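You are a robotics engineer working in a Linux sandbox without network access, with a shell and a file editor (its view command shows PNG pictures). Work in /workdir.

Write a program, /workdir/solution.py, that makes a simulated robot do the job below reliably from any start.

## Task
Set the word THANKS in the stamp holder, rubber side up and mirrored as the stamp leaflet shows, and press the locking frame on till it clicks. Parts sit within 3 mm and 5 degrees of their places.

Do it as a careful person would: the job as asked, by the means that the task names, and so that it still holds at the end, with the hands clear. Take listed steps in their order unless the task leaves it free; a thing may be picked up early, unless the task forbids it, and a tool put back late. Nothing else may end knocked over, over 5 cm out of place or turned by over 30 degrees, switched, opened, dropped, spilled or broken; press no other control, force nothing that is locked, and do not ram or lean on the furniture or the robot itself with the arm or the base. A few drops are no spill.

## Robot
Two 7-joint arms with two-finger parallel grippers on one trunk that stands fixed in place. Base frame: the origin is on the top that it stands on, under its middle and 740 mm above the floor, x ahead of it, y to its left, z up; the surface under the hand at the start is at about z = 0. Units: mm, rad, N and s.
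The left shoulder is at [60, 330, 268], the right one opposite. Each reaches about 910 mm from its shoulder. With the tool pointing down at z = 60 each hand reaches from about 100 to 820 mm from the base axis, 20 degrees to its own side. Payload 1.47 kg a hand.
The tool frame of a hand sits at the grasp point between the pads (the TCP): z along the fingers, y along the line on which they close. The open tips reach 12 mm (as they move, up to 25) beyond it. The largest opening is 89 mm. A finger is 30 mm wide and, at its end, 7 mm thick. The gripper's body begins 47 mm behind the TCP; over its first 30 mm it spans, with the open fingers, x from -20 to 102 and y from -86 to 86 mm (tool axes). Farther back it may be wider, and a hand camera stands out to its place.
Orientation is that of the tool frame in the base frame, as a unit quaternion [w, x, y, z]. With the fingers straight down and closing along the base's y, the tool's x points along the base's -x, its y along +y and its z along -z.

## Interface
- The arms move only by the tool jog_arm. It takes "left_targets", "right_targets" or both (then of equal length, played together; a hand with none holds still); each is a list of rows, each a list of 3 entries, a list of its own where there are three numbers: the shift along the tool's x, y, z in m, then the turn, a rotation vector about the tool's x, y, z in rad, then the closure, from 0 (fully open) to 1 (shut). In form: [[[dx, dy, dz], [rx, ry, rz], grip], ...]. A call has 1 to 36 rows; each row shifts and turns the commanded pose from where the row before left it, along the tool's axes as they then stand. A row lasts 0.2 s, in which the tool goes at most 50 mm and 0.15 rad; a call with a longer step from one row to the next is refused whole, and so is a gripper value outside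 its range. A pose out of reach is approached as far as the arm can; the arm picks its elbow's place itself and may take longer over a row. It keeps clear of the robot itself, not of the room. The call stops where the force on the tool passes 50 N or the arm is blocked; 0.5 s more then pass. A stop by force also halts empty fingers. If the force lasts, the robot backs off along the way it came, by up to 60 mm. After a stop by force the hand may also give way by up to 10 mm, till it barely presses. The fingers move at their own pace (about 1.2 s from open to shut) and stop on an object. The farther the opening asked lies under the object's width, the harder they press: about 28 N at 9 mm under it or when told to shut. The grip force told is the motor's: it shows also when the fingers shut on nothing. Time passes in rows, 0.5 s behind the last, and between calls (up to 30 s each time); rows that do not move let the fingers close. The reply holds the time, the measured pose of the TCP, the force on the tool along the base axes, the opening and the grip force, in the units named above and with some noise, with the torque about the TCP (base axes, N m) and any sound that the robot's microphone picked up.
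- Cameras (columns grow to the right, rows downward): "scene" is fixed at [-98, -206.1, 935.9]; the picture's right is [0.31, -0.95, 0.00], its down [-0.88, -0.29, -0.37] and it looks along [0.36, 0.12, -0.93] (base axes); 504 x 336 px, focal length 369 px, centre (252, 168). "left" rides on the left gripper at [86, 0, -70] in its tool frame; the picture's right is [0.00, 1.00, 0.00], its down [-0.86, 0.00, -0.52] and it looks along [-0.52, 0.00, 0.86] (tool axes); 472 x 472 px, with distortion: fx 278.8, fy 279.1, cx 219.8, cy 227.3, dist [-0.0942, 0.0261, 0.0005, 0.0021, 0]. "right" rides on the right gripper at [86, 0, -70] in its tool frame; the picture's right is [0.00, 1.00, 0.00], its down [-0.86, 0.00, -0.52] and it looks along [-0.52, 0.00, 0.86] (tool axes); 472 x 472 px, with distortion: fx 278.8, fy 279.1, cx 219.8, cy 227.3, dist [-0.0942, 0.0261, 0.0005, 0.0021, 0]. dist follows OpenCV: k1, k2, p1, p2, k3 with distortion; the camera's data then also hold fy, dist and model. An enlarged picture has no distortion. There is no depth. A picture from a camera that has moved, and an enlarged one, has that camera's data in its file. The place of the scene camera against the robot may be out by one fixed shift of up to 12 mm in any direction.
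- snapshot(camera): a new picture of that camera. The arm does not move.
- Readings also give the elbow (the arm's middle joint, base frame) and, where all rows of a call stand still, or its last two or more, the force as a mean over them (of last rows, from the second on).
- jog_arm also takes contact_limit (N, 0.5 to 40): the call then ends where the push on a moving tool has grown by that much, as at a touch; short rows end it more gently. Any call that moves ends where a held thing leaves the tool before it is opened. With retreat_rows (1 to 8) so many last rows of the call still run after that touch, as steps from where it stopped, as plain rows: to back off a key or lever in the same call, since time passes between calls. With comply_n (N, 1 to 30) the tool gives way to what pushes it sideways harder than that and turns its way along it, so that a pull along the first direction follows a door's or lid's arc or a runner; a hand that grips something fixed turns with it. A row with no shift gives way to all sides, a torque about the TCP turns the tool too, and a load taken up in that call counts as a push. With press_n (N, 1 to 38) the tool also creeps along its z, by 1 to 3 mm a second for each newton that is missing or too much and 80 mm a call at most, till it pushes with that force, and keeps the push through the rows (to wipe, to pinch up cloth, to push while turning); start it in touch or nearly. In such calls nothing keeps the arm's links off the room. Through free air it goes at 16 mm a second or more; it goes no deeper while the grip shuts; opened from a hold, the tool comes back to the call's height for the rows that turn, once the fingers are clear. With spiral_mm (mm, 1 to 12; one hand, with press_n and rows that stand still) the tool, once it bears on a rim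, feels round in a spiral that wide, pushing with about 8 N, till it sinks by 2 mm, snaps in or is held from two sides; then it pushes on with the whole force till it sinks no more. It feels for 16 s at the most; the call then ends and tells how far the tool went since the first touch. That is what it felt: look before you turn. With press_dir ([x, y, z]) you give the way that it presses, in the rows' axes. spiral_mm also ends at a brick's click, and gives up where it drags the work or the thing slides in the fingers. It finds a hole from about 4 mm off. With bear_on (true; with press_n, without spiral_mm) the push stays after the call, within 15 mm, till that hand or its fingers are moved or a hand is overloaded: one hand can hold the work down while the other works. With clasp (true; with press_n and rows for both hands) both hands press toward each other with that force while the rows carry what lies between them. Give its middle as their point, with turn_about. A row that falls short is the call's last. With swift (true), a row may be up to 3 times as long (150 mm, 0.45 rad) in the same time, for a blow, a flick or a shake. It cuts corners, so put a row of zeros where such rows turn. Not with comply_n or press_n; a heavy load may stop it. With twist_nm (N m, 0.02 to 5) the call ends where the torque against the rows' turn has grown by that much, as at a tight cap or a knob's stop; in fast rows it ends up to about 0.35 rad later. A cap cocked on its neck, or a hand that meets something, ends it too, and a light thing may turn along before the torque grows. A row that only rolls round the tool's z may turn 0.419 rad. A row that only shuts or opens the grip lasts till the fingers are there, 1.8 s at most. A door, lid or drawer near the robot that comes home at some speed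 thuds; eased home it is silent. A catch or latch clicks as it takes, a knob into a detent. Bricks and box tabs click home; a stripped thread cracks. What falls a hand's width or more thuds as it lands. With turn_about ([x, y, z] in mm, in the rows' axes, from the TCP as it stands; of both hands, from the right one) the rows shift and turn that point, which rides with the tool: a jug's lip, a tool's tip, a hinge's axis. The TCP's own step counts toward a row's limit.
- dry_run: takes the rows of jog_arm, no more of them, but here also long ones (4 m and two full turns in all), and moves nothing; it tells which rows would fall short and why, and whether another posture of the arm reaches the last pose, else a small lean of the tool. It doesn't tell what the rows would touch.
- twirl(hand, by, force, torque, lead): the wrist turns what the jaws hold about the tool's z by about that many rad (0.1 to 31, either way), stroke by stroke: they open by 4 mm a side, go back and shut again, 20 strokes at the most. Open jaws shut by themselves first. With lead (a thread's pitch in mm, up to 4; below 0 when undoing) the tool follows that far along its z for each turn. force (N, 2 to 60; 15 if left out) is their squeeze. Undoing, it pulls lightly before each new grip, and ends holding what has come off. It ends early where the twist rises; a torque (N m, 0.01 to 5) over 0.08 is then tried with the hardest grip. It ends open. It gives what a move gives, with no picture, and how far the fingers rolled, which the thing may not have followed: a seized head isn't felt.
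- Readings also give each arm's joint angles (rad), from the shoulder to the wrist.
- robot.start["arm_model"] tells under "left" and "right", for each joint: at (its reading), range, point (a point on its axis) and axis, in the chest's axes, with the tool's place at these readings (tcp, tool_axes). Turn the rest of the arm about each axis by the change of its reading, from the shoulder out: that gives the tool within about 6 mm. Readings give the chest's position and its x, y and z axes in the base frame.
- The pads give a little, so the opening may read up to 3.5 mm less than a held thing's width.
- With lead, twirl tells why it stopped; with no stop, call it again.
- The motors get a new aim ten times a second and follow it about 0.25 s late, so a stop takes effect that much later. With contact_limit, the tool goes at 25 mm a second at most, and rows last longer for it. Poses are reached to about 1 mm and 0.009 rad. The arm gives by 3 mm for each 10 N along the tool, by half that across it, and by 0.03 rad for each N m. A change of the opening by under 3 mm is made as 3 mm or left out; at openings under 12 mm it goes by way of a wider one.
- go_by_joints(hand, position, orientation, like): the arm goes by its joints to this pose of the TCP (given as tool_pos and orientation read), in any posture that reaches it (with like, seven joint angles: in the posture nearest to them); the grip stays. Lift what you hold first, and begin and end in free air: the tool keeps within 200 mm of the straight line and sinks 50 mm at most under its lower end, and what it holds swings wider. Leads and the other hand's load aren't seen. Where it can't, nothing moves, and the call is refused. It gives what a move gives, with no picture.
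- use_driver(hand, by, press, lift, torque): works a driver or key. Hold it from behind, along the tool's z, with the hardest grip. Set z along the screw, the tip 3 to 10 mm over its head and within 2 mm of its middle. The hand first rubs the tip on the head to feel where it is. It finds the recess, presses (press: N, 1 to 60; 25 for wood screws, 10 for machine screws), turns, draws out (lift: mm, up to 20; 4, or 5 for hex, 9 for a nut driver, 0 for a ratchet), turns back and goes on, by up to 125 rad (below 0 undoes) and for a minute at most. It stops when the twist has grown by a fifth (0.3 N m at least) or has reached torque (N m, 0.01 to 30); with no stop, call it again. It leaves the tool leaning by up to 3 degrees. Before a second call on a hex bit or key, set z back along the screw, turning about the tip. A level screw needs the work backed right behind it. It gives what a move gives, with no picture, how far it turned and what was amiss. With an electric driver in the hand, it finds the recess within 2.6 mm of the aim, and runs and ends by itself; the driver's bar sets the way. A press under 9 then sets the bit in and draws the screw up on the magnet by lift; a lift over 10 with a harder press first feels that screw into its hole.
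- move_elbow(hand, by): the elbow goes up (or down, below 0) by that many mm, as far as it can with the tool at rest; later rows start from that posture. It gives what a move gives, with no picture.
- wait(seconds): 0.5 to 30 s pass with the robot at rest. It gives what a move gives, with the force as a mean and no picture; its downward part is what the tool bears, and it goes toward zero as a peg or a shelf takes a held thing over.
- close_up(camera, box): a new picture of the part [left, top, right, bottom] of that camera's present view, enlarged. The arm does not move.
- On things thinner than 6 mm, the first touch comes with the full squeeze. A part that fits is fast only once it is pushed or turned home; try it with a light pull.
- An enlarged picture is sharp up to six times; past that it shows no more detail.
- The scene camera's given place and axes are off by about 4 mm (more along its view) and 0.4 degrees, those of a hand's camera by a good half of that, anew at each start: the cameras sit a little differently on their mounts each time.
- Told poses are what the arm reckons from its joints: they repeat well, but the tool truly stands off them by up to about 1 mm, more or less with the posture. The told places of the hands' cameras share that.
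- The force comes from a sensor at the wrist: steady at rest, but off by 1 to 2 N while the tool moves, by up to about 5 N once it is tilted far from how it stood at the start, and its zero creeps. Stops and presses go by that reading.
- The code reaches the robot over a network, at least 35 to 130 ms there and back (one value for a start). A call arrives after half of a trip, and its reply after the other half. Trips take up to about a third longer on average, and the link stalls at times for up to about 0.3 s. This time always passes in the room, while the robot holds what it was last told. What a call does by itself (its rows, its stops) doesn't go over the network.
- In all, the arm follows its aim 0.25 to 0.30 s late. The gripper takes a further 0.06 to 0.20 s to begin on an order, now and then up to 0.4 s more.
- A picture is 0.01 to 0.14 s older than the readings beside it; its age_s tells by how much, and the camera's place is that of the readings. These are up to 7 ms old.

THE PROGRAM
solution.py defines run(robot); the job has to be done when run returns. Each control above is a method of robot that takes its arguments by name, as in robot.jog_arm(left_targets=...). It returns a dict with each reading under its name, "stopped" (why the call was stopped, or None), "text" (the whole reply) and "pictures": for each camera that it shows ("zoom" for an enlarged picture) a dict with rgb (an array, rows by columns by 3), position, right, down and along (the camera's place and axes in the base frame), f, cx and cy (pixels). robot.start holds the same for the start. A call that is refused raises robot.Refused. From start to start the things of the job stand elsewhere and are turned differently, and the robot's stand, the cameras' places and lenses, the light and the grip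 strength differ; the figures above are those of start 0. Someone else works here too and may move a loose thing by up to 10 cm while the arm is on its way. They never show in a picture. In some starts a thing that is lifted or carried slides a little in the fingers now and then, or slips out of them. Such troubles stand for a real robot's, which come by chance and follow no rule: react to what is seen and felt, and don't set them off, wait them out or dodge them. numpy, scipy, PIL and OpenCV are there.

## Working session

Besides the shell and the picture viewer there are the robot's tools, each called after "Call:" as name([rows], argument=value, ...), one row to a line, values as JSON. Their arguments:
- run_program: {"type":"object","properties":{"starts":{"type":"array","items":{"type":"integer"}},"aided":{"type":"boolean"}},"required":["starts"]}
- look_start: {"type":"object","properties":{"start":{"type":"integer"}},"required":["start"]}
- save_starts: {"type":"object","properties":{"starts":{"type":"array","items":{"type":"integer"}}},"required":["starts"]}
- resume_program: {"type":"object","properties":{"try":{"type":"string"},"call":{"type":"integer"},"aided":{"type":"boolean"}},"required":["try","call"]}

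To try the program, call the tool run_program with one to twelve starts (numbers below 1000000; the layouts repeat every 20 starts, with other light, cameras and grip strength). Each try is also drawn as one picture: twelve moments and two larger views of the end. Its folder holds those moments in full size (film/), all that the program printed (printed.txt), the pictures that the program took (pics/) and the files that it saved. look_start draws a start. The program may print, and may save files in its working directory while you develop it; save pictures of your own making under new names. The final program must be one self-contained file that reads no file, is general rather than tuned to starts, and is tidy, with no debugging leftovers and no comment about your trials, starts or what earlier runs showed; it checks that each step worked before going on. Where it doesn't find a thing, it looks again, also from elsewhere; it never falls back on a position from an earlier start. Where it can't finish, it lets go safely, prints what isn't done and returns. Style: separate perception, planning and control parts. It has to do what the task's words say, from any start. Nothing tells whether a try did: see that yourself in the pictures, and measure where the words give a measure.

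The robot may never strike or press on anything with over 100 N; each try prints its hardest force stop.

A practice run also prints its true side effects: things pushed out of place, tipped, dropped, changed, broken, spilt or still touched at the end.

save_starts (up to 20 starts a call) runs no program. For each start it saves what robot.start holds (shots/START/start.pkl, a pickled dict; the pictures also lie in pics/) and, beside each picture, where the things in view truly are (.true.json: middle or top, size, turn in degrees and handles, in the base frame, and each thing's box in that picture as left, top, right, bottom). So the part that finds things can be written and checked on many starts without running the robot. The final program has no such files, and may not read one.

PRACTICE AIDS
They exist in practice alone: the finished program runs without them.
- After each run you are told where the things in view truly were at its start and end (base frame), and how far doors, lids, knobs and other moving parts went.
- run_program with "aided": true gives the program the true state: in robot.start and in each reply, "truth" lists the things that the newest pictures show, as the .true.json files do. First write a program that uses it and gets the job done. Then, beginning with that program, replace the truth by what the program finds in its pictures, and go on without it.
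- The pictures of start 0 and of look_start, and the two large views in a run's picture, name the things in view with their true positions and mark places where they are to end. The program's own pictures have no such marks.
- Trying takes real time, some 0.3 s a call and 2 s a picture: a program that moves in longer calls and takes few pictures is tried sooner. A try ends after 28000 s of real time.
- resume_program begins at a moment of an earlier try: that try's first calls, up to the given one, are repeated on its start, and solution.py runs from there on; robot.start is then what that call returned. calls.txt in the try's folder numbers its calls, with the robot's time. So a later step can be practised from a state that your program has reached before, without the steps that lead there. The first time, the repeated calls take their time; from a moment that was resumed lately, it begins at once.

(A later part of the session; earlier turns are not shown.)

```bash
cd /workdir; cat dev/src/p5_plan.py dev/src/p6_control.py
```

```text
# ======================================================================================
# Planning
# ======================================================================================

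DOWN = np.diag([1.0, -1.0, -1.0])
WIDEST, FINGER_HALF_WIDTH, FINGER_LENGTH = 89.0, 15.0, 37.0
WORKER, HELPER = 'right', 'left'
PRESS_OPENING = 25.0
CARRY_HEIGHTS = (125.0, 160.0, 210.0, 280.0, 360.0)
# By how much the fingers open wider than a part, and what that costs.
SPARE_OPENINGS = ((14, 0), (9, 8))


def tool_axes(azimuth, tilt=0.0):
    """Fingers down, the camera's side toward an azimuth; a tilt lifts the camera."""
    return turn(Z * azimuth) @ DOWN @ turn(Y * tilt)


def lean_and_azimuth(axes):
    """A tool's orientation as a turn about the vertical followed by a lean away from it."""
    lean = unit(np.cross(-Z, axes[:, 2])) * angle_between(-Z, axes[:, 2])
    return lean, heading(turn(-lean) @ axes[:, 0])


def finger_reach(opening):
    return float(np.interp(opening, (38, 46, 67, WIDEST), (25, 23.2, 19.5, 12)))


def finger_boxes(opening):
    tip, half, wide = finger_reach(opening), opening / 2, FINGER_HALF_WIDTH
    steps = ((7, 0, 8), (13, 8, FINGER_LENGTH), (24, FINGER_LENGTH, 62))
    return [Box((-wide, side * half, tip - near), (wide, side * (half + thick), tip - far))
            for side in (-1, 1) for thick, near, far in steps]


class ArmModel:
    """An arm's joints and the room that its hand takes."""

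    SPARE_ANGLE = 0.2

    def __init__(self, model, chest, mount):
        self.zero, self.range = np.array(model['at']), np.array(model['range'])
        self.points, self.axes = apply(chest, model['point']), np.array(model['axis']) @ chest[:3, :3].T
        self.tool = chest @ pose(np.transpose(model['tool_axes']), model['tcp'])
        self.shoulder = self.points[0]
        self.mount = mount
        self.body = [Box((-24, -64, -100), (27, 64, -45)), Box((-42, -52, -290), (42, 52, -100)),
                     Box((-66, -30, -125), (-36, 30, -83)), Box((20, -22, -105), (mount[0, 3], 22, -72)),
                     Box((-18, -18, -30), (18, 18, 5), mount)]

    def forward(self, joints):
        """The tool's pose, and a point on each joint's axis with that axis."""
        rotation, shift, points, axes = np.eye(3), np.zeros(3), [], []
        for angle, point, axis in zip(joints - self.zero, self.points, self.axes):
            points.append(rotation @ point + shift)
            axes.append(rotation @ axis)
            rotation = rotation @ turn(axis * angle)
            shift = points[-1] - rotation @ point
        return pose(rotation, shift) @ self.tool, np.array(points), np.array(axes)

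    def solve(self, target, joints):
        """Joint angles for a tool pose, with the elbow upright, reached from the given ones; or None."""
        joints = np.array(joints, float)
        for _ in range(25):
            tool, points, axes = self.forward(joints)
            miss = np.r_[(target[:3, 3] - tool[:3, 3]) / 300, turn_vector(target[:3, :3] @ tool[:3, :3].T),
                         -0.15 * joints[2]]
            slope = np.vstack([np.cross(axes, tool[:3, 3] - points).T / 300, axes.T, 0.15 * np.eye(7)[2]])
            step = np.linalg.solve(slope.T @ slope + 1e-3 * np.eye(7), slope.T @ miss)
            joints += step / max(1.0, np.abs(step).max() / 0.6)
            if np.abs(miss[:6]).max() < 0.01 and np.abs(step).max() < 0.05:
                return joints
        return None

    def strain(self, joints):
        """0 for an easy posture, rising toward a joint's end or a straight wrist, and infinite beyond."""
        if joints is None:
            return np.inf
        spare = min((joints - self.range[:, 0]).min(), (self.range[:, 1] - joints).min(), joints[5])
        return np.inf if spare < self.SPARE_ANGLE else max(0.0, 0.6 - spare)

    def posture(self, target):
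        seed = self.zero.copy()
        seed[0] += self.axes[0, 2] * (heading(target[:3, 3] - self.shoulder) - heading(self.tool[:3, 3] - self.shoulder))
        tool, _, axes = self.forward(seed)
        seed[6] += axes[6, 2] * wrap(lean_and_azimuth(target[:3, :3])[1] - lean_and_azimuth(tool[:3, :3])[1])
        joints = self.solve(target, seed)
        if joints is not None:
            joints[6] = wrap(joints[6])
        return joints

    @functools.lru_cache(maxsize=None)
    def skin(self, opening):
        """Points on the hand, and for each by how many grades it needs more room than a fingertip."""
        fingers = np.vstack([box.skin(3 if box.pose[2, 3] > -15 else 7) for box in finger_boxes(opening)])
        body = np.vstack([box.skin(13) for box in self.body])
        return np.vstack([fingers, body]), np.repeat((0, 2), (len(fingers), len(body)))

    def limbs(self, joints):
        """Points around the elbow, the forearm and the wrist."""
        points = self.forward(joints)[1]
        middles = np.vstack([points[2], np.linspace(points[3], points[4], 7), points[6]])
        return (middles[:, None] + 60 * unit(np.array(list(itertools.product((-1, 0, 1), repeat=3))))).reshape(-1, 3)


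class Relief:
    """The height of the obstacles over the table, swollen by each of several margins (its grades).

    The arms also keep away from the wall on the right and from the shelf over the table's far side.
    """

    WALL, SHELF_FRONT, SHELF_UNDERSIDE = -590, 415, 555
    MARGINS = (1.5, 3, 5, 7.5, 10, 13)
    CORNER, SIZE = np.array([-100, -650]), np.array([800, 1300])

    def __init__(self, boxes, columns):
        heights = np.zeros(self.SIZE[::-1], np.float32)
        outlines = [(corners[:, 2].max(), corners[:, :2]) for corners in (box.corners() for box in boxes)]
        circle = np.array([turn(Z * angle)[:2, 0] for angle in np.arange(24) * np.pi / 12])
        outlines += [(top, middle[:2] + radius * circle) for middle, radius, top in columns]
        for top, outline in sorted(outlines, key=lambda pair: pair[0]):
            cv2.fillConvexPoly(heights, cv2.convexHull(np.int32(np.round(16 * (outline - self.CORNER)))), top, shift=4)
        self.layers, swollen = [], 0
        for margin in self.MARGINS:
            size = 2 * (int(margin) - swollen) + 1
            heights, swollen = cv2.dilate(heights, cv2.getStructuringElement(cv2.MORPH_ELLIPSE, (size, size))), int(margin)
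            self.layers.append(heights + margin)
        self.layers = np.array(self.layers)

    def clear(self, points, grades):
        if (points[:, 1] < self.WALL).any() or ((points[:, 0] > self.SHELF_FRONT) & (points[:, 2] > self.SHELF_UNDERSIDE)).any():
            return False
        cells = np.clip(np.rint(points[:, :2] - self.CORNER).astype(int), 0, self.SIZE - 1)
        return bool((points[:, 2] >= self.layers[grades, cells[:, 1], cells[:, 0]]).all())

    def crowding(self, points, extra_grades):
        """0 where the points have ample room, more where they have little, and infinite where they have none."""
        for grade, cost in enumerate((np.inf, 18.0, 10.0, 4.0)):
            if not self.clear(points, grade + extra_grades):
                return cost
        return 0.0


def cheapest_first(options, extra_cost):
    """Go through (cost, option) pairs by their cost plus an extra one, which is worked out only when needed."""
    heap = [(cost, index, False) for index, (cost, _) in enumerate(options)]
    heapq.heapify(heap)
    while heap:
        cost, index, complete = heapq.heappop(heap)
        if complete:
            yield options[index][1]
        elif np.isfinite(extra := extra_cost(options[index][1])):
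            heapq.heappush(heap, (cost + extra, index, True))


@dataclass
class Grasp:
    """A way to take a part: the tool's pose in the part's frame, the width gripped and the opening before."""
    hand: str
    tool: np.ndarray
    width: float
    opening: float


def squared(part_in_tool):
    """A part's pose in the tool once the fingers have shut on it and pushed it square and to their middle."""
    axes = part_in_tool[:3, :3]
    across = axes[:, np.abs(axes[1]).argmax()]
    across = across * np.sign(across[1])
    pads = pose(at=(0, 0, 20))
    result = pads @ pose(turn(unit(np.cross(across, Y)) * angle_between(across, Y))) @ inverse(pads) @ part_in_tool
    return shifted(result, -Y * result[1, 3])


@functools.lru_cache(maxsize=None)
def peg_grips(spin, pitch):
    """The places for fingers that come to a peg from one direction, as (cost, tool pose, width).

    Angles are in degrees. The cost grows as the pads cover less of the peg.
    """
    axes = tool_axes(spin * DEG, pitch * DEG)
    closing = int(spin % 180 == 0)

    def face(half, low, high):
        ticks = np.arange(0.5 - half[1 - closing], half[1 - closing]), np.arange(low + 0.5, high)
        across, up = (part.ravel() for part in np.meshgrid(*ticks))
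        return (np.outer(across, np.eye(3)[1 - closing]) + np.outer(up, Z) - PEG_MIDDLE) @ axes

    foot, body = face(PEG_FOOT, 0, PEG_SHOULDER), face(PEG_BODY, PEG_SHOULDER, PEG_BODY_TOP)
    grips = []
    for across, depth in itertools.product(np.arange(-22.5, 23, 3), np.arange(-11, 11, 2)):
        def covered(points, margin=0.0):
            return ((np.abs(points[:, 0] - across) < FINGER_HALF_WIDTH + margin) & (points[:, 2] < depth + margin)).sum()

        if not closing:
            width, area = 2 * PEG_BODY[0], covered(foot) + covered(body)
        elif covered(foot, 3.0):
            width, area = 2 * PEG_FOOT[1], 0.6 * covered(foot)
        else:
            width, area = 2 * PEG_BODY[1], covered(body)
        if area >= 50:
            at = PEG_MIDDLE + axes @ (across, 0, depth - finger_reach(width))
            grips.append((3000 / min(area, 320) + 0.1 * abs(across), pose(axes, at), width))
    return grips


class Planner:
    """Chooses grasps, places to set a peg down, and ways through the air."""

    BEYOND_VIEW = [Box((-100, 470, 0), (700, 650, 130)), Box((450, -650, 0), (700, -450, 110))]

    def __init__(self, scene, models):
        self.scene, self.models = scene, models
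        self.columns = [(np.zeros(2), 48, 1000)]
        for model in models.values():
            self.columns += [(model.shoulder, 64, 15), (model.shoulder, 52, 300)]
        self.ruled_out = []
        self.arm_costs = {}

    def relief(self, without=()):
        return Relief(self.BEYOND_VIEW + self.scene.solids(without), self.columns)

    def rule_out(self, hand, tool):
        self.ruled_out.append((hand, tool))

    def hand_cost(self, hand, tool, opening, relief):
        points, grades = self.models[hand].skin(round(opening))
        return relief.crowding(apply(tool, points), grades)

    def arm_cost(self, hand, tool, relief):
        """What it costs the arm to hold its tool in a pose; poses that are much alike share one answer."""
        key = (hand, *np.round(tool[:3, :3].ravel() * 12), *np.round(tool[:3, 3] / 25))
        if key not in self.arm_costs:
            model = self.models[hand]
            joints = model.posture(tool)
            strain = model.strain(joints)
            self.arm_costs[key] = 30 * strain if np.isfinite(strain) and relief.clear(model.limbs(joints), -1) else np.inf
        return self.arm_costs[key]

    def pose_cost(self, hand, tool, opening, relief):
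        cost = self.hand_cost(hand, tool, opening, relief)
        if cost == np.inf or any(hand == other_hand and np.less(gap(tool, other), (12, 9 * DEG)).all()
                                 for other_hand, other in self.ruled_out):
            return np.inf
        return cost + self.arm_cost(hand, tool, relief)

    def grasps_for_pocket(self, letter, peg):
        """Grasps with which a standing peg goes straight into its pocket, the best first.

        The fingers close across the row, and the camera looks at the pocket from the row's empty side.
        """
        if not stands(peg):
            return
        relief = self.relief([letter])
        options = [(cost + 0.4 * abs(pitch) + tight, Grasp(WORKER, tool, width, width + spare))
                   for spin in self.pocket_spins(letter) for pitch in range(-15, 26, 5)
                   for cost, tool, width in peg_grips(spin, pitch) for spare, tight in SPARE_OPENINGS
                   if width == 2 * PEG_BODY[1] and cost < 30]

        def extra_cost(grasp):
            seen = self.foot_seen(grasp.tool)
            if seen < 0.55 or self.room_in_row(letter, grasp.tool) < 2.2:
                return np.inf
            return 25 * (1 - seen) + self.pose_cost(WORKER, peg @ grasp.tool, grasp.opening, relief)

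        yield from cheapest_first(options, extra_cost)

    def foot_seen(self, tool):
        """How much of a held peg's foot the camera sees past the fingers; it is what the peg is aimed by."""
        side = np.sign(tool[0, 0]) * PEG_FOOT[0]
        edge = apply(inverse(tool), np.linspace((side, PEG_FOOT[1], 0), (side, PEG_FOOT[1], PEG_SHOULDER), 12))
        edge[:, 1] = np.abs(edge[:, 1])
        eye = self.models[WORKER].mount[:3, 3] * (1, 0, 1)
        return 1 - np.any([box.hides(edge, eye) for box in finger_boxes(2 * PEG_BODY[1])], axis=0).mean()

    def room_in_row(self, letter, tool):
        """The least gap from the fingers to the holder and the seated pegs, with the held peg in its pocket."""
        at = self.seated_pose(letter, tool) @ tool
        points, grades = self.models[WORKER].skin(round(2 * PEG_BODY[1]))
        points = apply(at, points[grades == 0])
        others = [self.scene.holder @ seat(other) for other in self.scene.seated]
        boxes = HOLDER.solids(self.scene.holder) + [PEG.solids(other)[1] for other in others]
        return min(box.distance(points).min() for box in boxes)

    @staticmethod
    def pocket_spins(letter):
        return (0, 180) if letter in SAME_UPSIDE_DOWN else (180,)

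    def seated_pose(self, letter, tool):
        """A peg's pose in its pocket; one that reads the same upside down goes in the way that suits the grasp."""
        at = self.scene.holder @ seat(letter)
        return at @ HALF_TURN if letter in SAME_UPSIDE_DOWN and tool[0, 0] > 0 else at

    def grasps_for_moving(self, letter, peg, upright):
        """Grasps with which a peg can be moved to a free place, to stand or else to lie there, the best first."""
        relief, spots, options = self.relief([letter]), self.free_spots(letter), []
        for spin, pitch, hand in itertools.product((0, 90, 180, 270), range(-180, 180, 5), self.models):
            axes = tool_axes(spin * DEG, pitch * DEG)
            rest = self.rest_for(axes, upright)
            turned = [peg[:3, :3] @ axes, rest @ axes]
            leans = [angle_between(option[:, 2], -Z) for option in turned]
            if abs(turned[0][2, 1]) > 0.4 or max(leans) > 76 * DEG:
                continue
            points, grades = self.models[hand].skin(30)
            sags = [(points @ option[2] - np.take(Relief.MARGINS, grades + 1)).min() for option in turned]
            ends = (shifted(peg, -Z * lowest_of(peg)), resting(rest, np.zeros(3), 0.0))
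            effort = 12 * np.square(leans).sum() + 25 * (hand == HELPER)
            for cost, tool, width in peg_grips(spin, pitch):
                if min(at[2] @ tool[:, 3] + sag for at, sag in zip(ends, sags)) > 0:
                    options += [(cost + effort + tight, Grasp(hand, tool, width, width + spare))
                                for spare, tight in SPARE_OPENINGS]
        misses = collections.Counter()
        for grasp in cheapest_first(options, lambda g: self.pose_cost(g.hand, peg @ g.tool, g.opening, relief)):
            kind = (grasp.hand, *np.round(grasp.tool[:3, :3].ravel(), 2))
            if misses[kind] < 2 and next(self.places(letter, grasp, upright, relief, spots), None) is not None:
                yield grasp
            else:
                misses[kind] += 1

    @staticmethod
    def rest_for(axes, upright):
        """How a peg that is held with these tool axes can rest with the tool leaning least."""
        if upright:
            return UPRIGHT
        lying = ON_SIDE if abs(axes[1, 1]) > 0.7 else ON_SHOULDER
        return min((lying, lying @ HALF_TURN[:3, :3]), key=lambda rest: rest[2] @ axes[:, 2])

    def free_spots(self, letter):
        """Flat places with nothing near and well apart from each other, as (cost, point)."""
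        grid = np.stack(np.meshgrid(np.arange(130, 460, 12), np.arange(-372, 375, 12), [0.0]), -1).reshape(-1, 3)
        levels = [self.scene.levels_under(grid + 24 * (turn(Z * a) @ X)) for a in np.arange(8) * np.pi / 4]
        grid[:, 2] = np.max(levels, axis=0)
        others = self.scene.solids([letter, BOARD]) + BOARD.solids(self.scene.board)[1:]
        free = np.min([box.distance(grid + 14 * Z) for box in others]
                      + [np.linalg.norm(grid[:, :2] - middle[:2], axis=1) - radius - 50
                         for middle, radius, _ in self.columns], axis=0)
        costs = 0.4 * np.maximum(0, 60 - free) + 0.04 * np.linalg.norm(grid[:, :2] - (270, -40), axis=1)
        costs[(np.ptp(levels, axis=0) > 0.5) | (grid[:, 2] > MAT_TOP + 1) | (free < 34)] = np.inf
        spots = []
        while np.isfinite(costs.min()):
            spots.append((costs.min(), grid[costs.argmin()]))
            costs[np.linalg.norm(grid - spots[-1][1], axis=1) < 50] = np.inf
        return spots

    def places(self, letter, grasp, upright, relief=None, spots=None):
        """Poses in which a held peg can be set down and is then easy to take again, the best first."""
        relief, spots = relief or self.relief([letter]), spots or self.free_spots(letter)
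        rest = resting(self.rest_for(grasp.tool[:3, :3], upright), np.zeros(3), 0.0)
        options = [(cost, level_pose(*point, yaw) @ rest) for cost, point in spots for yaw in np.arange(0, 360, 20) * DEG]
        if upright:
            retakes = [pose(tool_axes(spin * DEG), (4.5 * np.cos(spin * DEG), 0, 48)) for spin in self.pocket_spins(letter)]
        else:
            axes = tool_axes(90 * DEG * round(heading(rest[2, :2]) / (90 * DEG)) + np.pi, 65 * DEG)
            retakes = [inverse(rest) @ pose(rest[:3, :3] @ axes, apply(rest, (0, 0, 36)) + 24 * Z)]

        def extra_cost(at):
            cost = self.pose_cost(grasp.hand, at @ grasp.tool, grasp.width + 10, relief)
            return cost if cost == np.inf else cost + min(self.pose_cost(WORKER, at @ tool, 34, relief) for tool in retakes)

        yield from cheapest_first(options, extra_cost)

    def grasps_for_frame(self, frame):
        """Grasps across the frame's long sides, with the camera toward the end that goes over the last letter."""
        relief, width = self.relief([FRAME]), 2 * FRAME_HALF[1]
        spin = 0 if frame[:3, 0] @ self.scene.holder[:3, 0] < 0 else np.pi
        height = FRAME_TAB + 0.3 + finger_reach(width)
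        options = [(0.4 * abs(along) + tight + 20 * turned,
                    Grasp(WORKER, pose(tool_axes(spin + turned), (along, 0, height)), width, width + spare))
                   for along in range(-48, 49, 12) for spare, tight in SPARE_OPENINGS for turned in (0, np.pi)]
        yield from cheapest_first(options, lambda g: self.pose_cost(g.hand, frame @ g.tool, g.opening, relief))

    def swing_is_free(self, hand, start, end, opening, load):
        """Whether an arm can go straight by its joints from one posture to another with these points in its hand."""
        model, relief = self.models[hand], self.relief()
        points = np.vstack([model.skin(round(opening))[0], load])
        return all(relief.clear(apply(model.forward(joints)[0], points), -1) and relief.clear(model.limbs(joints), 0)
                   for joints in np.linspace(start, end, 2 + int(np.abs(end - start).max() / 0.04)))


ROW_SHIFT, ROW_TURN = 36.0, 0.125


def line(start, end, step=ROW_SHIFT):
    """Poses from a start to an end, in steps that fit a row each."""
    distance, angle = gap(start, end)
    count = int(np.ceil(max(distance / step, angle / ROW_TURN) - 1e-6))
    return [blend(start, end, (index + 1) / count) for index in range(count)]


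def lifted_to(at, height):
    return shifted(at, Z * max(0.0, height - at[2, 3]))


# ======================================================================================
# Control
# ======================================================================================

class Mishap(Exception):
    """A step did not work out; the job takes stock and tries again."""


class Refusal(Mishap):
    """The robot would not carry out a call."""


class Link:
    """The robot, with its latest readings."""

    def __init__(self, robot):
        self.robot = robot
        self.readings = dict(robot.start)

    def call(self, control, **arguments):
        try:
            reply = getattr(self.robot, control)(**arguments)
        except self.robot.Refused as refusal:
            raise Refusal(f'{control} was refused: {refusal}') from refusal
        self.readings.update(reply)
        return reply


class Arm:
    """One arm with its gripper."""

    ROWS_PER_CALL = 36

    def __init__(self, link, side):
        self.link, self.side = link, side
        self.closure = 0.0

    def reading(self, name):
        return self.link.readings[f'{self.side}_{name}']

    @property
    def tool(self):
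        w, x, y, z = self.reading('orientation')
        return pose(Rotation.from_quat((x, y, z, w)).as_matrix(), self.reading('tool_pos'))

    @property
    def opening(self):
        return self.reading('opening')

    @property
    def joints(self):
        return np.array(self.reading('joint angles'))

    def rows(self, poses):
        """Rows that lead through poses; each makes up for the rounding of the one before."""
        at, rows = self.tool, []
        for target in poses:
            step = inverse(at) @ target
            shift, spin = np.round(step[:3, 3], 1), np.round(turn_vector(step), 4)
            at = at @ pose(turn(spin), shift)
            rows.append([(shift / 1000).tolist(), spin.tolist(), self.closure])
        return rows

    def jog(self, rows, **options):
        reply = self.link.call('jog_arm', **{f'{self.side}_targets': rows}, **options)
        note('  jog', self.side[0], len(rows), options, self.tool[:3, 3], 'q', self.joints, 'F', self.reading('ft_force'), 'op', self.opening, reply['stopped'], extras(reply))  # DEV
        return reply

    def follow(self, poses, **options):
        """Go through poses; returns why the arm stopped on the way, or None."""
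        rows = self.rows(poses)
        for first in range(0, len(rows), self.ROWS_PER_CALL):
            if stopped := self.jog(rows[first:first + self.ROWS_PER_CALL], **options)['stopped']:
                return stopped
        return None

    def move(self, target, step=ROW_SHIFT, **options):
        return self.follow(line(self.tool, target, step), **options)

    def travel(self, target):
        """Move through free air, unless the tool is as good as there."""
        if np.greater(gap(self.tool, target), (3, 1.5 * DEG)).any() and (stopped := self.move(target)):
            raise Mishap(f'the {self.side} arm was stopped on its way: {stopped}')

    def rise(self, height):
        return self.move(shifted(self.tool, Z * height), 25)

    def swing(self, target, joints):
        """Go by the joints to a pose, in the posture nearest to the given one; False if the robot declines."""
        x, y, z, w = Rotation.from_matrix(target[:3, :3]).as_quat().tolist()
        try:
            reply = self.link.call('go_by_joints', hand=self.side, position=target[:3, 3].tolist(),
                                   orientation=[w, x, y, z], like=joints.tolist())
        except Refusal as refusal:
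            note('  declined', refusal)  # DEV
            return False
        note('  swing', self.side[0], self.tool[:3, 3], 'q', self.joints, self.joints - joints, reply['stopped'], extras(reply))  # DEV
        if reply['stopped']:
            raise Mishap(f'the {self.side} arm was stopped on its way: {reply["stopped"]}')
        return True

    def reaches(self, poses):
        stride = int(np.ceil(len(poses) / self.ROWS_PER_CALL))
        rows = self.rows(poses[::-stride][::-1])
        text = self.link.call('dry_run', **{f'{self.side}_targets': rows})['text']
        if 'fall short' in text: note('  dry', text[:260])  # DEV
        return 'fall short' not in text

    def set_opening(self, opening):
        self.closure = round(float(np.clip(1 - opening / WIDEST, 0, 1)), 3)
        self.jog(self.rows([self.tool]))

    def rest(self):
        self.link.call('wait', seconds=0.5)


class Camera:
    """A hand's camera, with the corrections found for its mount and its colours."""

    SMALLEST_BOX = 72

    def __init__(self, arm, picture):
        self.arm = arm
        self.mount = inverse(arm.tool) @ View(picture).told
        self.focus = np.array([picture['f'], picture.get('fy', picture['f'])])
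        self.centre = np.array([picture['cx'], picture['cy']])
        self.distortion = np.array(picture.get('dist', np.zeros(5)), float)
        self.size = picture['rgb'].shape[0]
        self.mount_fix, self.balance = None, np.ones(3)

    def tool_for(self, position, along, right):
        """The tool's pose with the camera at a position, looking along a direction."""
        along = unit(np.asarray(along, float))
        down = unit(np.cross(along, right))
        return pose(np.stack([np.cross(down, along), down, along], 1), position) @ inverse(self.mount)

    def tool_facing(self, point, axes, height):
        """The tool's pose with these axes from which a point shows clear of the fingers, so far below the camera."""
        ray = axes @ self.mount[:3, :3] @ (0, -0.25, 1)
        return pose(axes, point + ray * height / ray[2] - axes @ self.mount[:3, 3])

    def look(self, point=None, half=0.0):
        """A view of all that the camera sees, or enlarged to so many mm around a point."""
        box = [0, 0, self.size, self.size]
        if point is not None:
            local = apply(inverse(self.arm.tool @ self.mount), point)
            flat = np.clip(local[:2] / max(local[2], 1.0), -1.2, 1.2)
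            radius = flat @ flat
            middle = self.centre + self.focus * flat * (1 + self.distortion[0] * radius + self.distortion[1] * radius ** 2)
            reach = int(np.clip(half * self.focus[0] / max(local[2], 1.0), self.SMALLEST_BOX / 2, self.size / 2))
            middle = np.clip(middle.astype(int), reach, self.size - reach)
            box = [*(middle - reach).tolist(), *(middle + reach).tolist()]
        picture = self.arm.link.call('close_up', camera=self.arm.side, box=box)['pictures']['zoom']
        fingers = [finger.placed(self.arm.tool, 0.8) for finger in finger_boxes(self.arm.opening)]
        return View(picture, np.eye(4) if self.mount_fix is None else self.mount_fix, self.balance, fingers)
```

```bash
cd /workdir; cat dev/src/p7_job.py dev/src/p9_dev.py
```

```text
# ======================================================================================
# The job
# ======================================================================================

class Hand:
    """An arm, its camera and what it holds."""

    def __init__(self, link, side):
        self.side = side
        self.arm = Arm(link, side)
        self.camera = Camera(self.arm, link.readings['pictures'][side])
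        chest = pose(np.transpose(link.readings['chest axes']), link.readings['chest position'])
        self.model = ArmModel(link.readings['arm_model'][side], chest, self.camera.mount)
        self.outward = np.sign(self.model.shoulder[1])
        self.parked = False
        self.holding = self.part_in_tool = None

    @property
    def shape(self):
        return FRAME if self.holding is FRAME else PEG

    @property
    def part(self):
        return self.arm.tool @ self.part_in_tool

    def tool_for(self, part):
        return part @ inverse(self.part_in_tool)

    def load(self):
        """Points on what the hand holds, in the tool's frame."""
        boxes = [] if self.holding is None else self.shape.solids(self.part_in_tool)
        return np.vstack([np.zeros((0, 3))] + [box.skin(8) for box in boxes])


class Job:
    VIEWPOINTS = [((185, -70, 470), (385, -10, 0)), ((200, -220, 450), (385, -130, 0)),
                  ((200, 60, 400), (350, 140, 0)), ((270, -290, 400), (400, -260, 0)), ((280, 170, 300), (370, 300, 0))]
    PARKING = {WORKER: pose(tool_axes(120 * DEG), (330, -450, 250)), HELPER: pose(tool_axes(-70 * DEG), (-110, 660, 330))}
    HOVER = 55.0
    ATTEMPTS = 12

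    def __init__(self, robot):
        link = Link(robot)
        self.hands = {side: Hand(link, side) for side in (WORKER, HELPER)}
        self.worker = self.hands[WORKER]
        self.scene = Scene()
        self.planner = Planner(self.scene, {side: hand.model for side, hand in self.hands.items()})
        self.locked = False

    # ---- Moving about

    def park(self, hand):
        if not hand.parked:
            hand.parked = self.go(hand, self.PARKING[hand.side])

    def go(self, hand, goal, then=()):
        """Go up, across and down to a pose from which further ones are in reach; False if there is no such way."""
        arm, model = hand.arm, hand.model
        if np.isinf(model.strain(model.posture(goal))):
            return False
        for height in CARRY_HEIGHTS:
            over = lifted_to(goal, height)
            joints = model.posture(over)
            if np.isinf(model.strain(joints)):
                continue
            arm.travel(lifted_to(arm.tool, height))
            if self.planner.swing_is_free(hand.side, arm.joints, joints, arm.opening, hand.load()) and arm.swing(over, joints):
                hand.parked = False
                if not arm.reaches([goal, *then]):
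                    return False
                arm.travel(goal)
                return True
        note('no route', hand.side, goal[:3, 3], arm.joints); dump('route', vars(self.scene), hand.side, arm.tool, arm.joints, goal, arm.opening, hand.load())  # DEV
        return False

    def bring_in(self, hand):
        """Make room for a hand, and get its camera ready."""
        for other in self.hands.values():
            if other is not hand:
                self.park(other)
        if hand.camera.mount_fix is None and self.scene.holder is not None:
            self.calibrate(hand)

    # ---- Looking

    def viewpoints(self):
        """Take the working hand from one viewpoint over the table to the next."""
        self.bring_in(self.worker)
        self.worker.arm.set_opening(WIDEST)
        for position, point in self.VIEWPOINTS:
            if self.go(self.worker, self.worker.camera.tool_for(position, np.subtract(point, position), Y)):
                self.worker.arm.rest()
                yield self.worker.camera

    def survey(self):
        """Look for all that has no known pose."""
        scene = self.scene
        for camera in self.viewpoints():
            self.find_furniture(camera)
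            if scene.holder is None or scene.leaflet is None:
                continue
            if camera.mount_fix is None:
                self.calibrate(self.worker)
                scene.board = scene.leaflet = scene.frame = None
                return self.survey()
            self.find_pegs(camera)
            note('survey', {k: middle_of(v).round() for k, v in scene.loose.items()}, scene.holder[:3, 3])  # DEV
            if len(scene.pegs()) == len(WORD) and scene.frame is not None:
                break

    def find_furniture(self, camera):
        scene = self.scene
        view = camera.look()
        if scene.board is None:
            scene.board = find_board(view, (280, 0))
            if scene.board is None:
                return
            camera.balance = camera.balance * white_balance(view, scene.board)
        if scene.leaflet is None:
            scene.leaflet = find_leaflet(view, scene.board)
        for shape, name in ((HOLDER, 'holder'), (FRAME, 'frame')):
            if getattr(scene, name) is None and (fit := find_bar(view, shape, scene.board[:3, 3], 220)):
                fit = fit_pose([camera.look(fit.pose[:3, 3], 110)], shape, fit.pose, reaches=(3, 2, 1))
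                note('found', name, fit.pose[:3, 3], heading(fit.pose[:3, 0]) / DEG, fit.support)  # DEV
                setattr(scene, name, fit.pose if fit.support > 0.45 else None)

    def find_pegs(self, camera):
        scene = self.scene
        tiles = [camera.look((x, y, 0), 135) for x in (130, 370) for y in (-300, -100, 100, 300)]
        for tile in tiles:
            tile.blockers += LEAFLET.solids(scene.leaflet)

        def on_table(points):
            return (points[:, 0] > 0) & (points[:, 0] < 560) & (np.abs(points[:, 1]) < 460)

        for letter in WORD:
            if letter in scene.pegs():
                continue
            spots = [spot for tile in tiles for spot in paint_spots(tile, letter, 22, on_table)]
            tried = []
            for _, point in sorted(spots, key=lambda spot: -spot[0]):
                if len(tried) < 5 and all(np.linalg.norm(point - other) > 20 for other in tried):
                    tried.append(point)
                    if fit := find_peg(camera.look(point, 48), letter, point, scene):
                        scene.loose[letter] = fit.pose
                        break

    def calibrate(self, hand):
        """Find how a hand's camera truly sits on its mount, by looking at the holder from four sides."""
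        scene, camera, views, fits = self.scene, hand.camera, [], []
        hand.arm.set_opening(WIDEST)
        top = apply(scene.holder, (0, 0, HOLDER_HEIGHT))
        ahead = heading(top - hand.model.shoulder)
        for azimuth, tilt in ((125, 31), (40, 0), (-45, 10), (-130, 15)):
            if self.go(hand, camera.tool_facing(top, tool_axes(ahead - hand.outward * azimuth * DEG, tilt * DEG), 200)):
                hand.arm.rest()
                view = camera.look(top, 100)
                view.blockers += scene.blockers([HOLDER, BOARD])
                fit = fit_pose([view], HOLDER, scene.holder, (20, 20, 3, 0.01, 0.01, 0.5), (7, 5, 3, 2, 1.2, 0.8))
                note('calib', fit.pose[:3, 3], fit.support)  # DEV
                if fit.support > 0.5:
                    views.append(view)
                    fits.append(fit)
        if len(views) < 3:
            raise Mishap(f'the {hand.side} camera did not see the holder from enough sides')
        camera.mount_fix, holder = solve_mount(views, fits)
        note('mount', camera.mount_fix[:3, 3], turn_vector(camera.mount_fix) / DEG, holder[:3, 3])  # DEV
        scene.holder = level_pose(*holder[:2, 3], MAT_TOP, heading(holder[:3, 0]))
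        camera.balance = camera.balance * white_balance(camera.look(), scene.board)

    # ---- Taking and setting down

    def hover(self, grasps, part):
        """Bring a hand over the first of some grasps that the arm can reach, and return that grasp."""
        for grasp in itertools.islice(grasps, 10):
            hand, tool = self.hands[grasp.hand], part @ grasp.tool
            self.bring_in(hand)
            above = shifted(tool, Z * self.HOVER)
            if abs(hand.arm.opening - grasp.opening) > 3:
                hand.arm.set_opening(grasp.opening)
            near = np.less(gap(hand.arm.tool, above), (25, 20 * DEG)).all()
            if near and hand.arm.reaches([above, tool]) and not hand.arm.move(above) or self.go(hand, above, then=[tool]):
                hand.arm.rest()
                return grasp
            self.planner.rule_out(grasp.hand, tool)
        return None

    def take(self, name, grasp, part):
        """Come down on a part from above, grip it and lift it."""
        hand, tool = self.hands[grasp.hand], part @ grasp.tool
        arm = hand.arm
        arm.move(shifted(tool, Z * 35))
        if arm.move(tool, 5, contact_limit=5):
            self.planner.rule_out(grasp.hand, tool)
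            raise Mishap('the fingers met something on their way down')
        arm.set_opening(0)
        if abs(arm.opening - grasp.width) > 3.5:
            arm.set_opening(max(grasp.opening, arm.opening + 8))
            raise Mishap(f'the fingers shut to {arm.opening} mm')
        hand.holding, hand.part_in_tool = name, squared(inverse(arm.tool) @ part)
        if name is FRAME:
            self.scene.frame = None
        else:
            del self.scene.loose[name]
        arm.rise(self.HOVER)
        self.check_hold(hand)

    def check_hold(self, hand):
        """See how the held part lies in the fingers now; returns the views taken of it."""
        hand.arm.rest()
        if hand.arm.opening < 12:
            hand.holding = None
            raise Mishap('the part slipped out of the fingers')
        if hand.holding is FRAME:
            toward_camera = np.sign(hand.part_in_tool[0, 0])
            views = [hand.camera.look(apply(hand.part, (toward_camera * x, 0, FRAME_HEIGHT)), 42) for x in (55, -20)]
        else:
            views = [hand.camera.look(middle_of(hand.part), 30)]
        tool = hand.arm.tool
        fit = find_held(views, hand.shape, tool, hand.part_in_tool, self.scene.blockers([BOARD]))
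        for view in views: snap(view, [(hand.shape, fit.pose if fit else hand.part)], self.scene.blockers([BOARD]))  # DEV
        dump('held', [pack(v) for v in views], 'F' if hand.holding is FRAME else hand.holding, tool, hand.part_in_tool, vars(self.scene), fit and fit.pose)  # DEV
        if fit is None:
            raise Mishap('the held part does not lie in the fingers as it should')
        change = inverse(tool) @ fit.pose @ inverse(hand.part_in_tool)  # DEV
        note('held', apply(inverse(tool), fit.pose[:3, 3]) - hand.part_in_tool[:3, 3], turn_vector(change) / DEG, round(fit.support, 2), fit.spread[:3])  # DEV
        hand.part_in_tool = inverse(tool) @ fit.pose
        return views

    def let_go(self, hand):
        hand.arm.set_opening(hand.arm.opening + 10)
        hand.holding = None
        hand.arm.rise(self.HOVER)

    def set_down(self, hand, upright):
        """Put the held peg down on a free place."""
        letter, arm = hand.holding, hand.arm
        grasp = Grasp(hand.side, inverse(hand.part_in_tool), arm.opening, arm.opening + 10)
        for place in itertools.islice(self.planner.places(letter, grasp, upright), 12):
            tool = hand.tool_for(place)
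            if self.go(hand, shifted(tool, Z * 40), then=[tool]):
                break
            self.planner.rule_out(hand.side, tool)
        else:
            raise Mishap('no free place is in reach')
        note('set down', letter, upright, place[:3, 3])  # DEV
        self.check_hold(hand)
        tool = hand.tool_for(place)
        arm.move(shifted(tool, Z * 8), 16)
        arm.move(shifted(tool, -Z * 3), 2, contact_limit=4)
        self.let_go(hand)
        self.scene.loose[letter] = place

    # ---- The steps

    def peg_grasps(self, letter):
        """Kinds of grasp for a loose peg, from those that finish it to those that only get it further."""
        peg = self.scene.loose[letter]
        yield 'insert', self.planner.grasps_for_pocket(letter, peg)
        yield 'stand', self.planner.grasps_for_moving(letter, peg, upright=True)
        yield 'lay', self.planner.grasps_for_moving(letter, peg, upright=False)

    def take_peg(self, letter):
        """Pick a letter's peg up after a close look; returns the hand and what the grasp is good for."""
        scene = self.scene
        for _ in range(4):
            peg = scene.loose[letter]
            purpose, grasp = next(((purpose, grasp) for purpose, grasps in self.peg_grasps(letter)
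                                   if (grasp := self.hover(grasps, peg))), (None, None))
            if grasp is None:
                raise Mishap(f'no grasp was found for the {letter}')
            hand = self.hands[grasp.hand]
            fit = find_peg(hand.camera.look(middle_of(peg), 40), letter, middle_of(peg), scene)
            if fit is None:
                raise Mishap(f'the {letter} is no longer where it was')
            seen = min((fit.pose, fit.pose @ HALF_TURN), key=lambda at: gap(at, peg)[1]
                       ) if letter in SAME_UPSIDE_DOWN or not stands(fit.pose) else fit.pose
            scene.loose[letter] = seen
            note('hover', letter, purpose, grasp.hand, 'tip', apply(grasp.tool, (0, 0, 25)), 'tool z', (seen @ grasp.tool)[:3, 2], seen[:3, 3], gap(seen, peg), round(fit.support, 2))  # DEV
            if np.less(gap(seen, peg), (6, 12 * DEG)).all() and np.isfinite(self.planner.hand_cost(
                    hand.side, seen @ grasp.tool, grasp.opening, self.planner.relief([letter]))):
                self.take(letter, grasp, seen)
                return hand, purpose
        raise Mishap(f'the {letter} could not be pinned down')

    def look_at_holder(self, hand, reaches=(1.5, 0.8, 0.5)):
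        """Measure the held part and the holder in the same pictures."""
        scene = self.scene
        views = self.check_hold(hand)
        blockers = hand.shape.solids(hand.part, 0.7)
        if hand.holding is FRAME:
            shape = ROW
        else:
            shape, blockers = HOLDER, blockers + scene.blockers([HOLDER, BOARD])
            views.append(hand.camera.look(apply(scene.holder, (0, 0, HOLDER_HEIGHT)), 100))
        fit = fit_pose(views, shape, scene.holder, (20, 20, 1, 0.003, 0.003, 0.5), reaches, blockers=blockers)
        for view in views[:1 + (shape is ROW)]: snap(view, [(shape, fit.pose)], blockers)  # DEV
        note('holder', fit.pose[:3, 3], turn_vector(fit.pose) / DEG, round(fit.support, 2), fit.spread)  # DEV
        if fit.support < 0.45:
            raise Mishap('the holder is no longer where it was')
        scene.holder = fit.pose

    def line_up(self, hand, goal):
        """Bring the held part to a pose as finely as the joints allow: they move in small jumps, so go on till it fits."""
        arm = hand.arm
        corners = hand.shape.boxes[0].corners() * (1, 1, 0)
        for tries in range(14):
            miss = apply(inverse(goal) @ hand.part, corners) - corners
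            lateral = np.abs(miss[:, :2]).max()
            if lateral < 0.17 + 0.015 * tries and np.abs(miss[:, 2]).max() < 0.9:
                break
            target = blend(arm.tool, hand.tool_for(goal), 0.65 if lateral < 1 else 1.0)
            lift = max(1.5, target[2, 3] - arm.tool[2, 3])
            top = shifted(target, Z * (arm.tool[2, 3] + lift - target[2, 3]))
            stopped = arm.follow([shifted(arm.tool, Z * lift)] + line(shifted(arm.tool, Z * lift), top) + [target])
            if stopped:
                raise Mishap(f'the part was stopped while it was lined up: {stopped}')
            arm.rest()
        note('lined up', tries, miss.mean(0), lateral)  # DEV

    def insert(self, hand):
        """Lower the held peg into its pocket and let go of it."""
        letter, arm, scene = hand.holding, hand.arm, self.scene

        def seated():
            return self.planner.seated_pose(letter, inverse(hand.part_in_tool))

        def over_rim(height):
            return shifted(seated(), Z * (POCKET_DEPTH + height))

        if not self.go(hand, hand.tool_for(over_rim(32)), then=[hand.tool_for(seated())]):
            raise Mishap('the pocket is out of reach')
        self.look_at_holder(hand, (5, 3, 2, 1.2, 0.7, 0.5))
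        note('room', self.planner.room_in_row(letter, inverse(hand.part_in_tool)), self.planner.foot_seen(inverse(hand.part_in_tool)))  # DEV
        arm.move(hand.tool_for(over_rim(28)))
        arm.move(hand.tool_for(over_rim(3)), 5, contact_limit=4)
        self.look_at_holder(hand)
        for attempt in range(8):
            self.line_up(hand, over_rim(1.6))
            arm.move(shifted(arm.tool, -Z * (POCKET_DEPTH + 4)), 2, contact_limit=3.5)
            off = apply(inverse(seated()), hand.part[:3, 3])
            note('PLUNGE', letter, attempt, off)  # DEV
            if off[2] < POCKET_DEPTH / 2:
                self.let_go(hand)
                scene.seated.add(letter)
                arm.rest(); dump('seat', pack(hand.camera.look(apply(scene.holder, (0, 0, HOLDER_HEIGHT)), 100)), pack(hand.camera.look(middle_of(seated()), 35)), vars(scene), letter)  # DEV
                return
            self.look_at_holder(hand)
            note('ONRIM', apply(inverse(seated()), hand.part[:3, 3]), turn_vector(inverse(seated()) @ hand.part) / DEG)  # DEV
        raise Mishap(f'the {letter} did not go into its pocket')

    def lay_frame_on(self):
        scene, hand = self.scene, self.worker
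        arm = hand.arm
        grasp = self.hover(self.planner.grasps_for_frame(scene.frame), scene.frame)
        fit = fit_pose([hand.camera.look(scene.frame[:3, 3], 110)], FRAME, scene.frame, reaches=(4, 2.5, 1.5, 0.8))
        note('frame', fit.pose[:3, 3], fit.support)  # DEV
        self.take(FRAME, grasp, fit.pose)

        def seated():
            at = scene.holder @ FRAME_SEAT
            return at if hand.part_in_tool[0, 0] < 0 else at @ HALF_TURN

        def over_pegs(height):
            return shifted(seated(), Z * (PEG_BODY_TOP - POCKET_DEPTH + height))

        self.go(hand, hand.tool_for(over_pegs(20)))
        arm.move(hand.tool_for(over_pegs(6)), 4, contact_limit=4)
        self.look_at_holder(hand, (2.5, 1.5, 0.8, 0.5))
        for attempt in range(8):
            self.line_up(hand, over_pegs(4))
            arm.move(shifted(arm.tool, -Z * 28), 2, contact_limit=4)
            off = apply(inverse(seated()), hand.part[:3, 3])
            note('PLUNGE frame', attempt, off)  # DEV
            if off[2] < 4:
                break
            self.look_at_holder(hand)
            note('ONRIM', apply(inverse(seated()), hand.part[:3, 3]), turn_vector(inverse(seated()) @ hand.part) / DEG)  # DEV
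        scene.frame = hand.part
        self.let_go(hand)

    def press_frame(self):
        """Press on both long sides of the frame with the fingertips till it clicks."""
        scene, arm = self.scene, self.worker.arm
        tool = scene.holder @ FRAME_SEAT @ pose(tool_axes(np.pi), (0, 0, FRAME_HEIGHT + finger_reach(PRESS_OPENING)))
        arm.set_opening(PRESS_OPENING)
        arm.move(shifted(tool, Z * 28))
        arm.rest(); dump('frameon', pack(self.worker.camera.look(apply(scene.holder, (0, 0, HOLDER_HEIGHT)), 110)), vars(scene))  # DEV
        arm.move(shifted(tool, -Z * 2), 3, contact_limit=4)
        note('TOUCH frame', apply(inverse(tool), arm.tool[:3, 3]))  # DEV
        for force in (24, 28, 33, 38):
            reply = arm.jog(arm.rows([arm.tool] * 8), press_n=force)
            note('PRESS', force, apply(inverse(tool), arm.tool[:3, 3]), extras(reply))  # DEV
            if 'heard' in reply['text']:
                self.locked = True
                break
        arm.rise(28)
        arm.rest(); dump('frameon', pack(self.worker.camera.look(apply(scene.holder, (0, 0, HOLDER_HEIGHT)), 110)), vars(scene))  # DEV
        arm.rise(self.HOVER)

    def set_letter(self, letter):
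        if letter not in self.scene.loose:
            raise Mishap(f'the {letter} was not found')
        hand, purpose = self.take_peg(letter)
        if purpose == 'insert':
            self.insert(hand)
        else:
            self.set_down(hand, upright=purpose == 'stand')

    def recover(self):
        """Empty the hands, and look for the loose things anew."""
        for hand in self.hands.values():
            if hand.holding is not None and hand.arm.opening < 12:
                hand.holding = None
            if hand.arm.tool[2, 3] < CARRY_HEIGHTS[0]:
                hand.arm.rise(CARRY_HEIGHTS[0] - hand.arm.tool[2, 3])
            if hand.holding is not None:
                self.set_down(hand, upright=stands(hand.part))
        self.scene.loose.clear()
        self.scene.holder = self.scene.frame = None
        self.survey()

    def back_off(self):
        """Draw both hands straight back from under the shelf."""
        for hand in self.hands.values():
            tool = hand.arm.tool
            hand.arm.travel(lifted_to(shifted(tool, X * min(0.0, 290 - tool[0, 3])), 290))

    def do(self):
        self.back_off()
        mishaps, unsure = 0, True
        while not self.locked and mishaps < 5:
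            try:
                if unsure:
                    self.recover()
                    unsure = False
                letter = next((letter for letter in WORD if letter not in self.scene.seated), None)
                if letter:
                    self.set_letter(letter)
                else:
                    self.lay_frame_on()
                    self.press_frame()
                    return
            except Mishap as mishap:
                note('MISHAP', mishap)  # DEV
                print(mishap)  # DEV
                mishaps, unsure = mishaps + 1, True


def run(robot):
    Job(robot).do()
_log = None  # DEV
def note(*a):  # DEV
    global _log  # DEV
    if _log is None: _log = open('log.txt', 'w'); np.set_printoptions(precision=2, suppress=True, linewidth=250)  # DEV
    _log.write(' '.join(('%.2f' % x if isinstance(x, float) else str(np.array(x)) if isinstance(x, tuple) else str(x)) for x in a) + '\n'); _log.flush()  # DEV
def extras(r):  # DEV
    return ' / '.join(l for l in r['text'].split('\n') if l and not l.startswith(('left_', 'right_', 'chest', 'clock', 'right joints', 'left joints', 'stopped in row')))[:300]  # DEV
_snaps = 0  # DEV
def snap(view, things, blockers=()):  # DEV
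    global _snaps  # DEV
    im = np.clip(view.rgb, 0, 255).astype('u1')[:, :, ::-1].copy()  # DEV
    for shape, at in things:  # DEV
        w = apply(at, shape.edges_seen(apply(inverse(at), view.eye))[0]); w = w[view.shows(w, blockers=blockers)]  # DEV
        for q in view.project(w): cv2.circle(im, (int(q[0] * 16), int(q[1] * 16)), 14, (255, 255, 0), -1, cv2.LINE_AA, 4)  # DEV
    cv2.imwrite('snap%03d.jpg' % _snaps, im); note('  snap', _snaps); _snaps += 1  # DEV
_dumps = 0  # DEV
def dump(name, *things):  # DEV
    global _dumps  # DEV
    import pickle  # DEV
    if _dumps < 120: pickle.dump(things, open('%s%03d.pkl' % (name, _dumps), 'wb'))  # DEV
    _dumps += 1  # DEV
def pack(view):  # DEV
    return dict(png=cv2.imencode('.png', np.clip(view.rgb + 0.5, 0, 255).astype('u1'))[1], told=view.told, pose=view.pose, f=view.f, centre=view.centre, blockers=[(b.half, b.pose) for b in view.blockers])  # DEV
def unpack(d):  # DEV
    v = View(dict(right=d['told'][:3, 0], down=d['told'][:3, 1], along=d['told'][:3, 2], position=d['told'][:3, 3], f=d['f'], cx=d['centre'][0] + 0.5, cy=d['centre'][1] + 0.5, rgb=cv2.imdecode(d['png'], 1)), blockers=[Box(-h, h, at) for h, at in d['blockers']])  # DEV
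    v.pose = d['pose']; return v  # DEV
```

```bash
cd /workdir/dev; cat t_held.py t_held2_lib.py t_held2.py t_held3.py t5.py data.py; ls ../runs | tr '\n' ' '
```

```text
import sys; sys.path.insert(0,'/workdir/dev')
from data import *; from sol import *
np.set_printoptions(precision=2,suppress=True,linewidth=200)
def helds(pattern):
    for f in sorted(glob.glob('/workdir/runs/'+pattern+'/held*.pkl')):
        vs,L,tool,pit,sv,fit=pickle.load(open(f,'rb')); sc=Scene(); vars(sc).update(sv)
        yield f.split('/')[-2][4:]+':'+f[-7:-4],[unpack(v) for v in vs],L,tool,pit,sc,fit
if __name__=='__main__':
    ims=[];lab=[];seen=set()
    for n,vs,L,tool,pit,sc,fit in helds('018_*'):
        k=(n.split(':')[0],L)
        if L!='F' and k not in seen and pit[2,2]<-0.95 and abs(pit[1,1])>0.9 and L in 'TAKN':
            seen.add(k); ims.append(np.clip(vs[0].rgb*1.3,0,255).astype('u1')[50:430,90:380]); lab.append(n)
    mont(ims[:15],5,300,labels=lab)
from t_held import *
import sol
def near_fingers(tool,op,g=2.3):
    return [Box((-15,s*(op/2-g),-10),(15,s*(op/2+5),24),tool) for s in (-1,1)]
from t_held2_lib import *
import time
prev=None
for n,vs,L,tool,pit,sc,fit in helds(sys.argv[1]):
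    if L=='F': continue
    first = abs(pit[1,3])<1e-6
    if first: prev=pit; print(); print(n,L,'p%.0f'%(np.degrees(np.arctan2(pit[0,2],-pit[2,2]))),end=' '); k=0
    k+=1
    if k>4: continue
    op=18 if abs(pit[1,1])>0.9 else 20
    t0=time.time()
    f=find_held(vs,PEG,tool,prev,sc.blockers([BOARD])+near_fingers(tool,op))
    if f is None: print('| NONE',end=''); continue
    new=inverse(tool)@f.pose
    print('| %.1f %.1f %.1f s%.1f (%.2f %d)'%(*(new[:3,3]-prev[:3,3]),turn_vector(new@inverse(prev))[1]/DEG,f.support,f.count),end=' '); prev=new
from t_held2_lib import *
import collections
R=collections.defaultdict(list)
S=make_peg(); S.ring(PEG_PAD, PEG_PAD_TOP, 1.0, Z, (2,2))
for n,vs,L,tool,pit,sc,fit in helds('018_*'):
    if L=='F' or fit is None or abs(pit[1,3])>1e-6 or pit[2,2]>-0.95: continue
    bl=sc.blockers([BOARD])+near_fingers(tool,18)
    f=fit_pose(vs,PEG,tool@pit,(3,0.7,3,0.01,0.1,0.01),(1.0,0.6,0.4,0.3),tool[:3,:3],bl)
    if f.support<0.94: continue
    v=vs[0]; m=match_edges(v,S,f.pose,0.35,bl); miss=-m.misses(v,f.pose)/v.scale(middle_of(f.pose))
    sg=np.sign(apply(inverse(f.pose),v.eye)[0])
    G=collections.defaultdict(list)
    for p,e,s in zip(m.points,miss,m.strength):
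        k=('along' if abs(p[1])<abs(p[0])*0.99 or p[2]==0 else 'side', round(p[0]*sg) if abs(p[1])<abs(p[0])*.99 or p[2]==0 else round(abs(p[1])), round(p[2],1) if p[2] in (0,11.6,33,34.2) else 'up')
        G[k].append((e,s))
    for k,x in G.items(): R[k].append((*np.median(x,axis=0),len(x)))
for k,x in R.items(): x=np.array(x); print(k,len(x),'miss',np.median(x[:,0]).round(3),x[:,0].std().round(3),'strength',np.percentile(x[:,1],[10,50,90]).round(1),'n',x[:,2].mean().round())
from t_held2_lib import *
ims=[];lab=[]
for n,vs,L,tool,pit,sc,fit in helds('018_start3'):
    k=int(n[-3:])
    if k in (6,7,8,12,13,14,21,22,23):
        m=inverse(tool)@vs[0].told
        print(n,m[:3,3],turn_vector(m)/DEG,'az',round(lean_and_azimuth(tool[:3,:3])[1]/DEG), vs[0].f, vs[0].centre)
        v=vs[0]; bl=sc.blockers([BOARD])+near_fingers(tool,18)
        f=find_held(vs,PEG,tool,pit if abs(pit[1,3])<1e-6 else prev,bl); prev=inverse(tool)@f.pose
        v.rgb=v.rgb*1.3
        im=overlay(v,PEG,f.pose,blockers=bl,col=(0,255,255))
        for b in finger_boxes(18):
            for q in (v.project(apply(tool,b.corners()))+.5)*2-.5: cv2.circle(im,(int(q[0]),int(q[1])),3,(255,0,0),-1)
        ims.append(im[100:860,150:800]); lab.append(n)
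mont(ims[:9],3,430,labels=lab)
import pickle,glob,json,cv2,numpy as np
def load_pic(f):
    d=json.load(open(f[:-4]+'.json')); d={k:(np.array(v) if isinstance(v,list) else v) for k,v in d.items()}
    d['rgb']=cv2.imread(f)[:,:,::-1].copy(); d['file']=f; return d
def load(run):
    idx=pickle.load(open(run+'/idx.pkl','rb')); fs=sorted(glob.glob(run+'/pics/*zoom.png')); assert len(fs)==len(idx)
    for e,f in zip(idx,fs): e['pic']=load_pic(f)
    return idx
RUNS=sorted(glob.glob('/workdir/runs/009_start*'),key=lambda s:int(s.split('start')[-1]))
def mont(ims,cols,size,out='/workdir/dev/a.png',labels=None):
    o=[]
    for i,im in enumerate(ims):
        if im.ndim==2: im=np.dstack([im]*3)
        s=size/im.shape[1]; im=cv2.resize(im,None,fx=s,fy=s,interpolation=cv2.INTER_AREA if s<1 else cv2.INTER_CUBIC)[:,:size,::-1].copy()
        if labels: cv2.putText(im,str(labels[i]),(3,12),0,0.4,(255,255,255),1)
        o.append(im)
    hh=max(i.shape[0] for i in o); o=[np.pad(i,((0,hh-i.shape[0]),(0,size-i.shape[1]),(0,0))) for i in o]
    o+=[o[0]*0]*(-len(o)%cols)
    cv2.imwrite(out,np.vstack([np.hstack(o[i:i+cols]) for i in range(0,len(o),cols)]))
def overlay(view,shape,at,im=None,col=(255,0,0),blockers=(),up=2):
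    import sol
    if im is None: im=cv2.resize(np.clip(view.rgb,0,255).astype('u1'),None,fx=up,fy=up,interpolation=cv2.INTER_CUBIC)
    p,*_=shape.edges_seen(sol.apply(sol.inverse(at),view.eye)); w=sol.apply(at,p); w=w[view.shows(w,blockers=blockers)]
    for q in (view.project(w)+.5)*up-.5: cv2.circle(im,(int(q[0]*16),int(q[1]*16)),int(12*up),col,-1,cv2.LINE_AA,4)
    return im
def true_level(t):
    import sol
    return sol.level_pose(t['centre'][0],t['centre'][1],t['foot_top_z'][0],np.radians(t['yaw']))
NAMES=dict(T='pink',H='yellow',A='green',N='blue',K='orange',S='purple')
002_start19 003_start7 004_start19 005_start19 006_start19 007_start19 008_start19 009_start0 009_start1 009_start2 009_start3 009_start4 009_start5 009_start6 009_start7 009_start8 009_start9 010_start19 011_start19 012_start19 013_start6 014_start6 015_start6 016_start1 016_start10 016_start5 016_start6 017_start5 018_start11 018_start14 018_start19 018_start2 018_start3 018_start7 018_start8 018_start9 019_start6 019_start7 020_start14 
```

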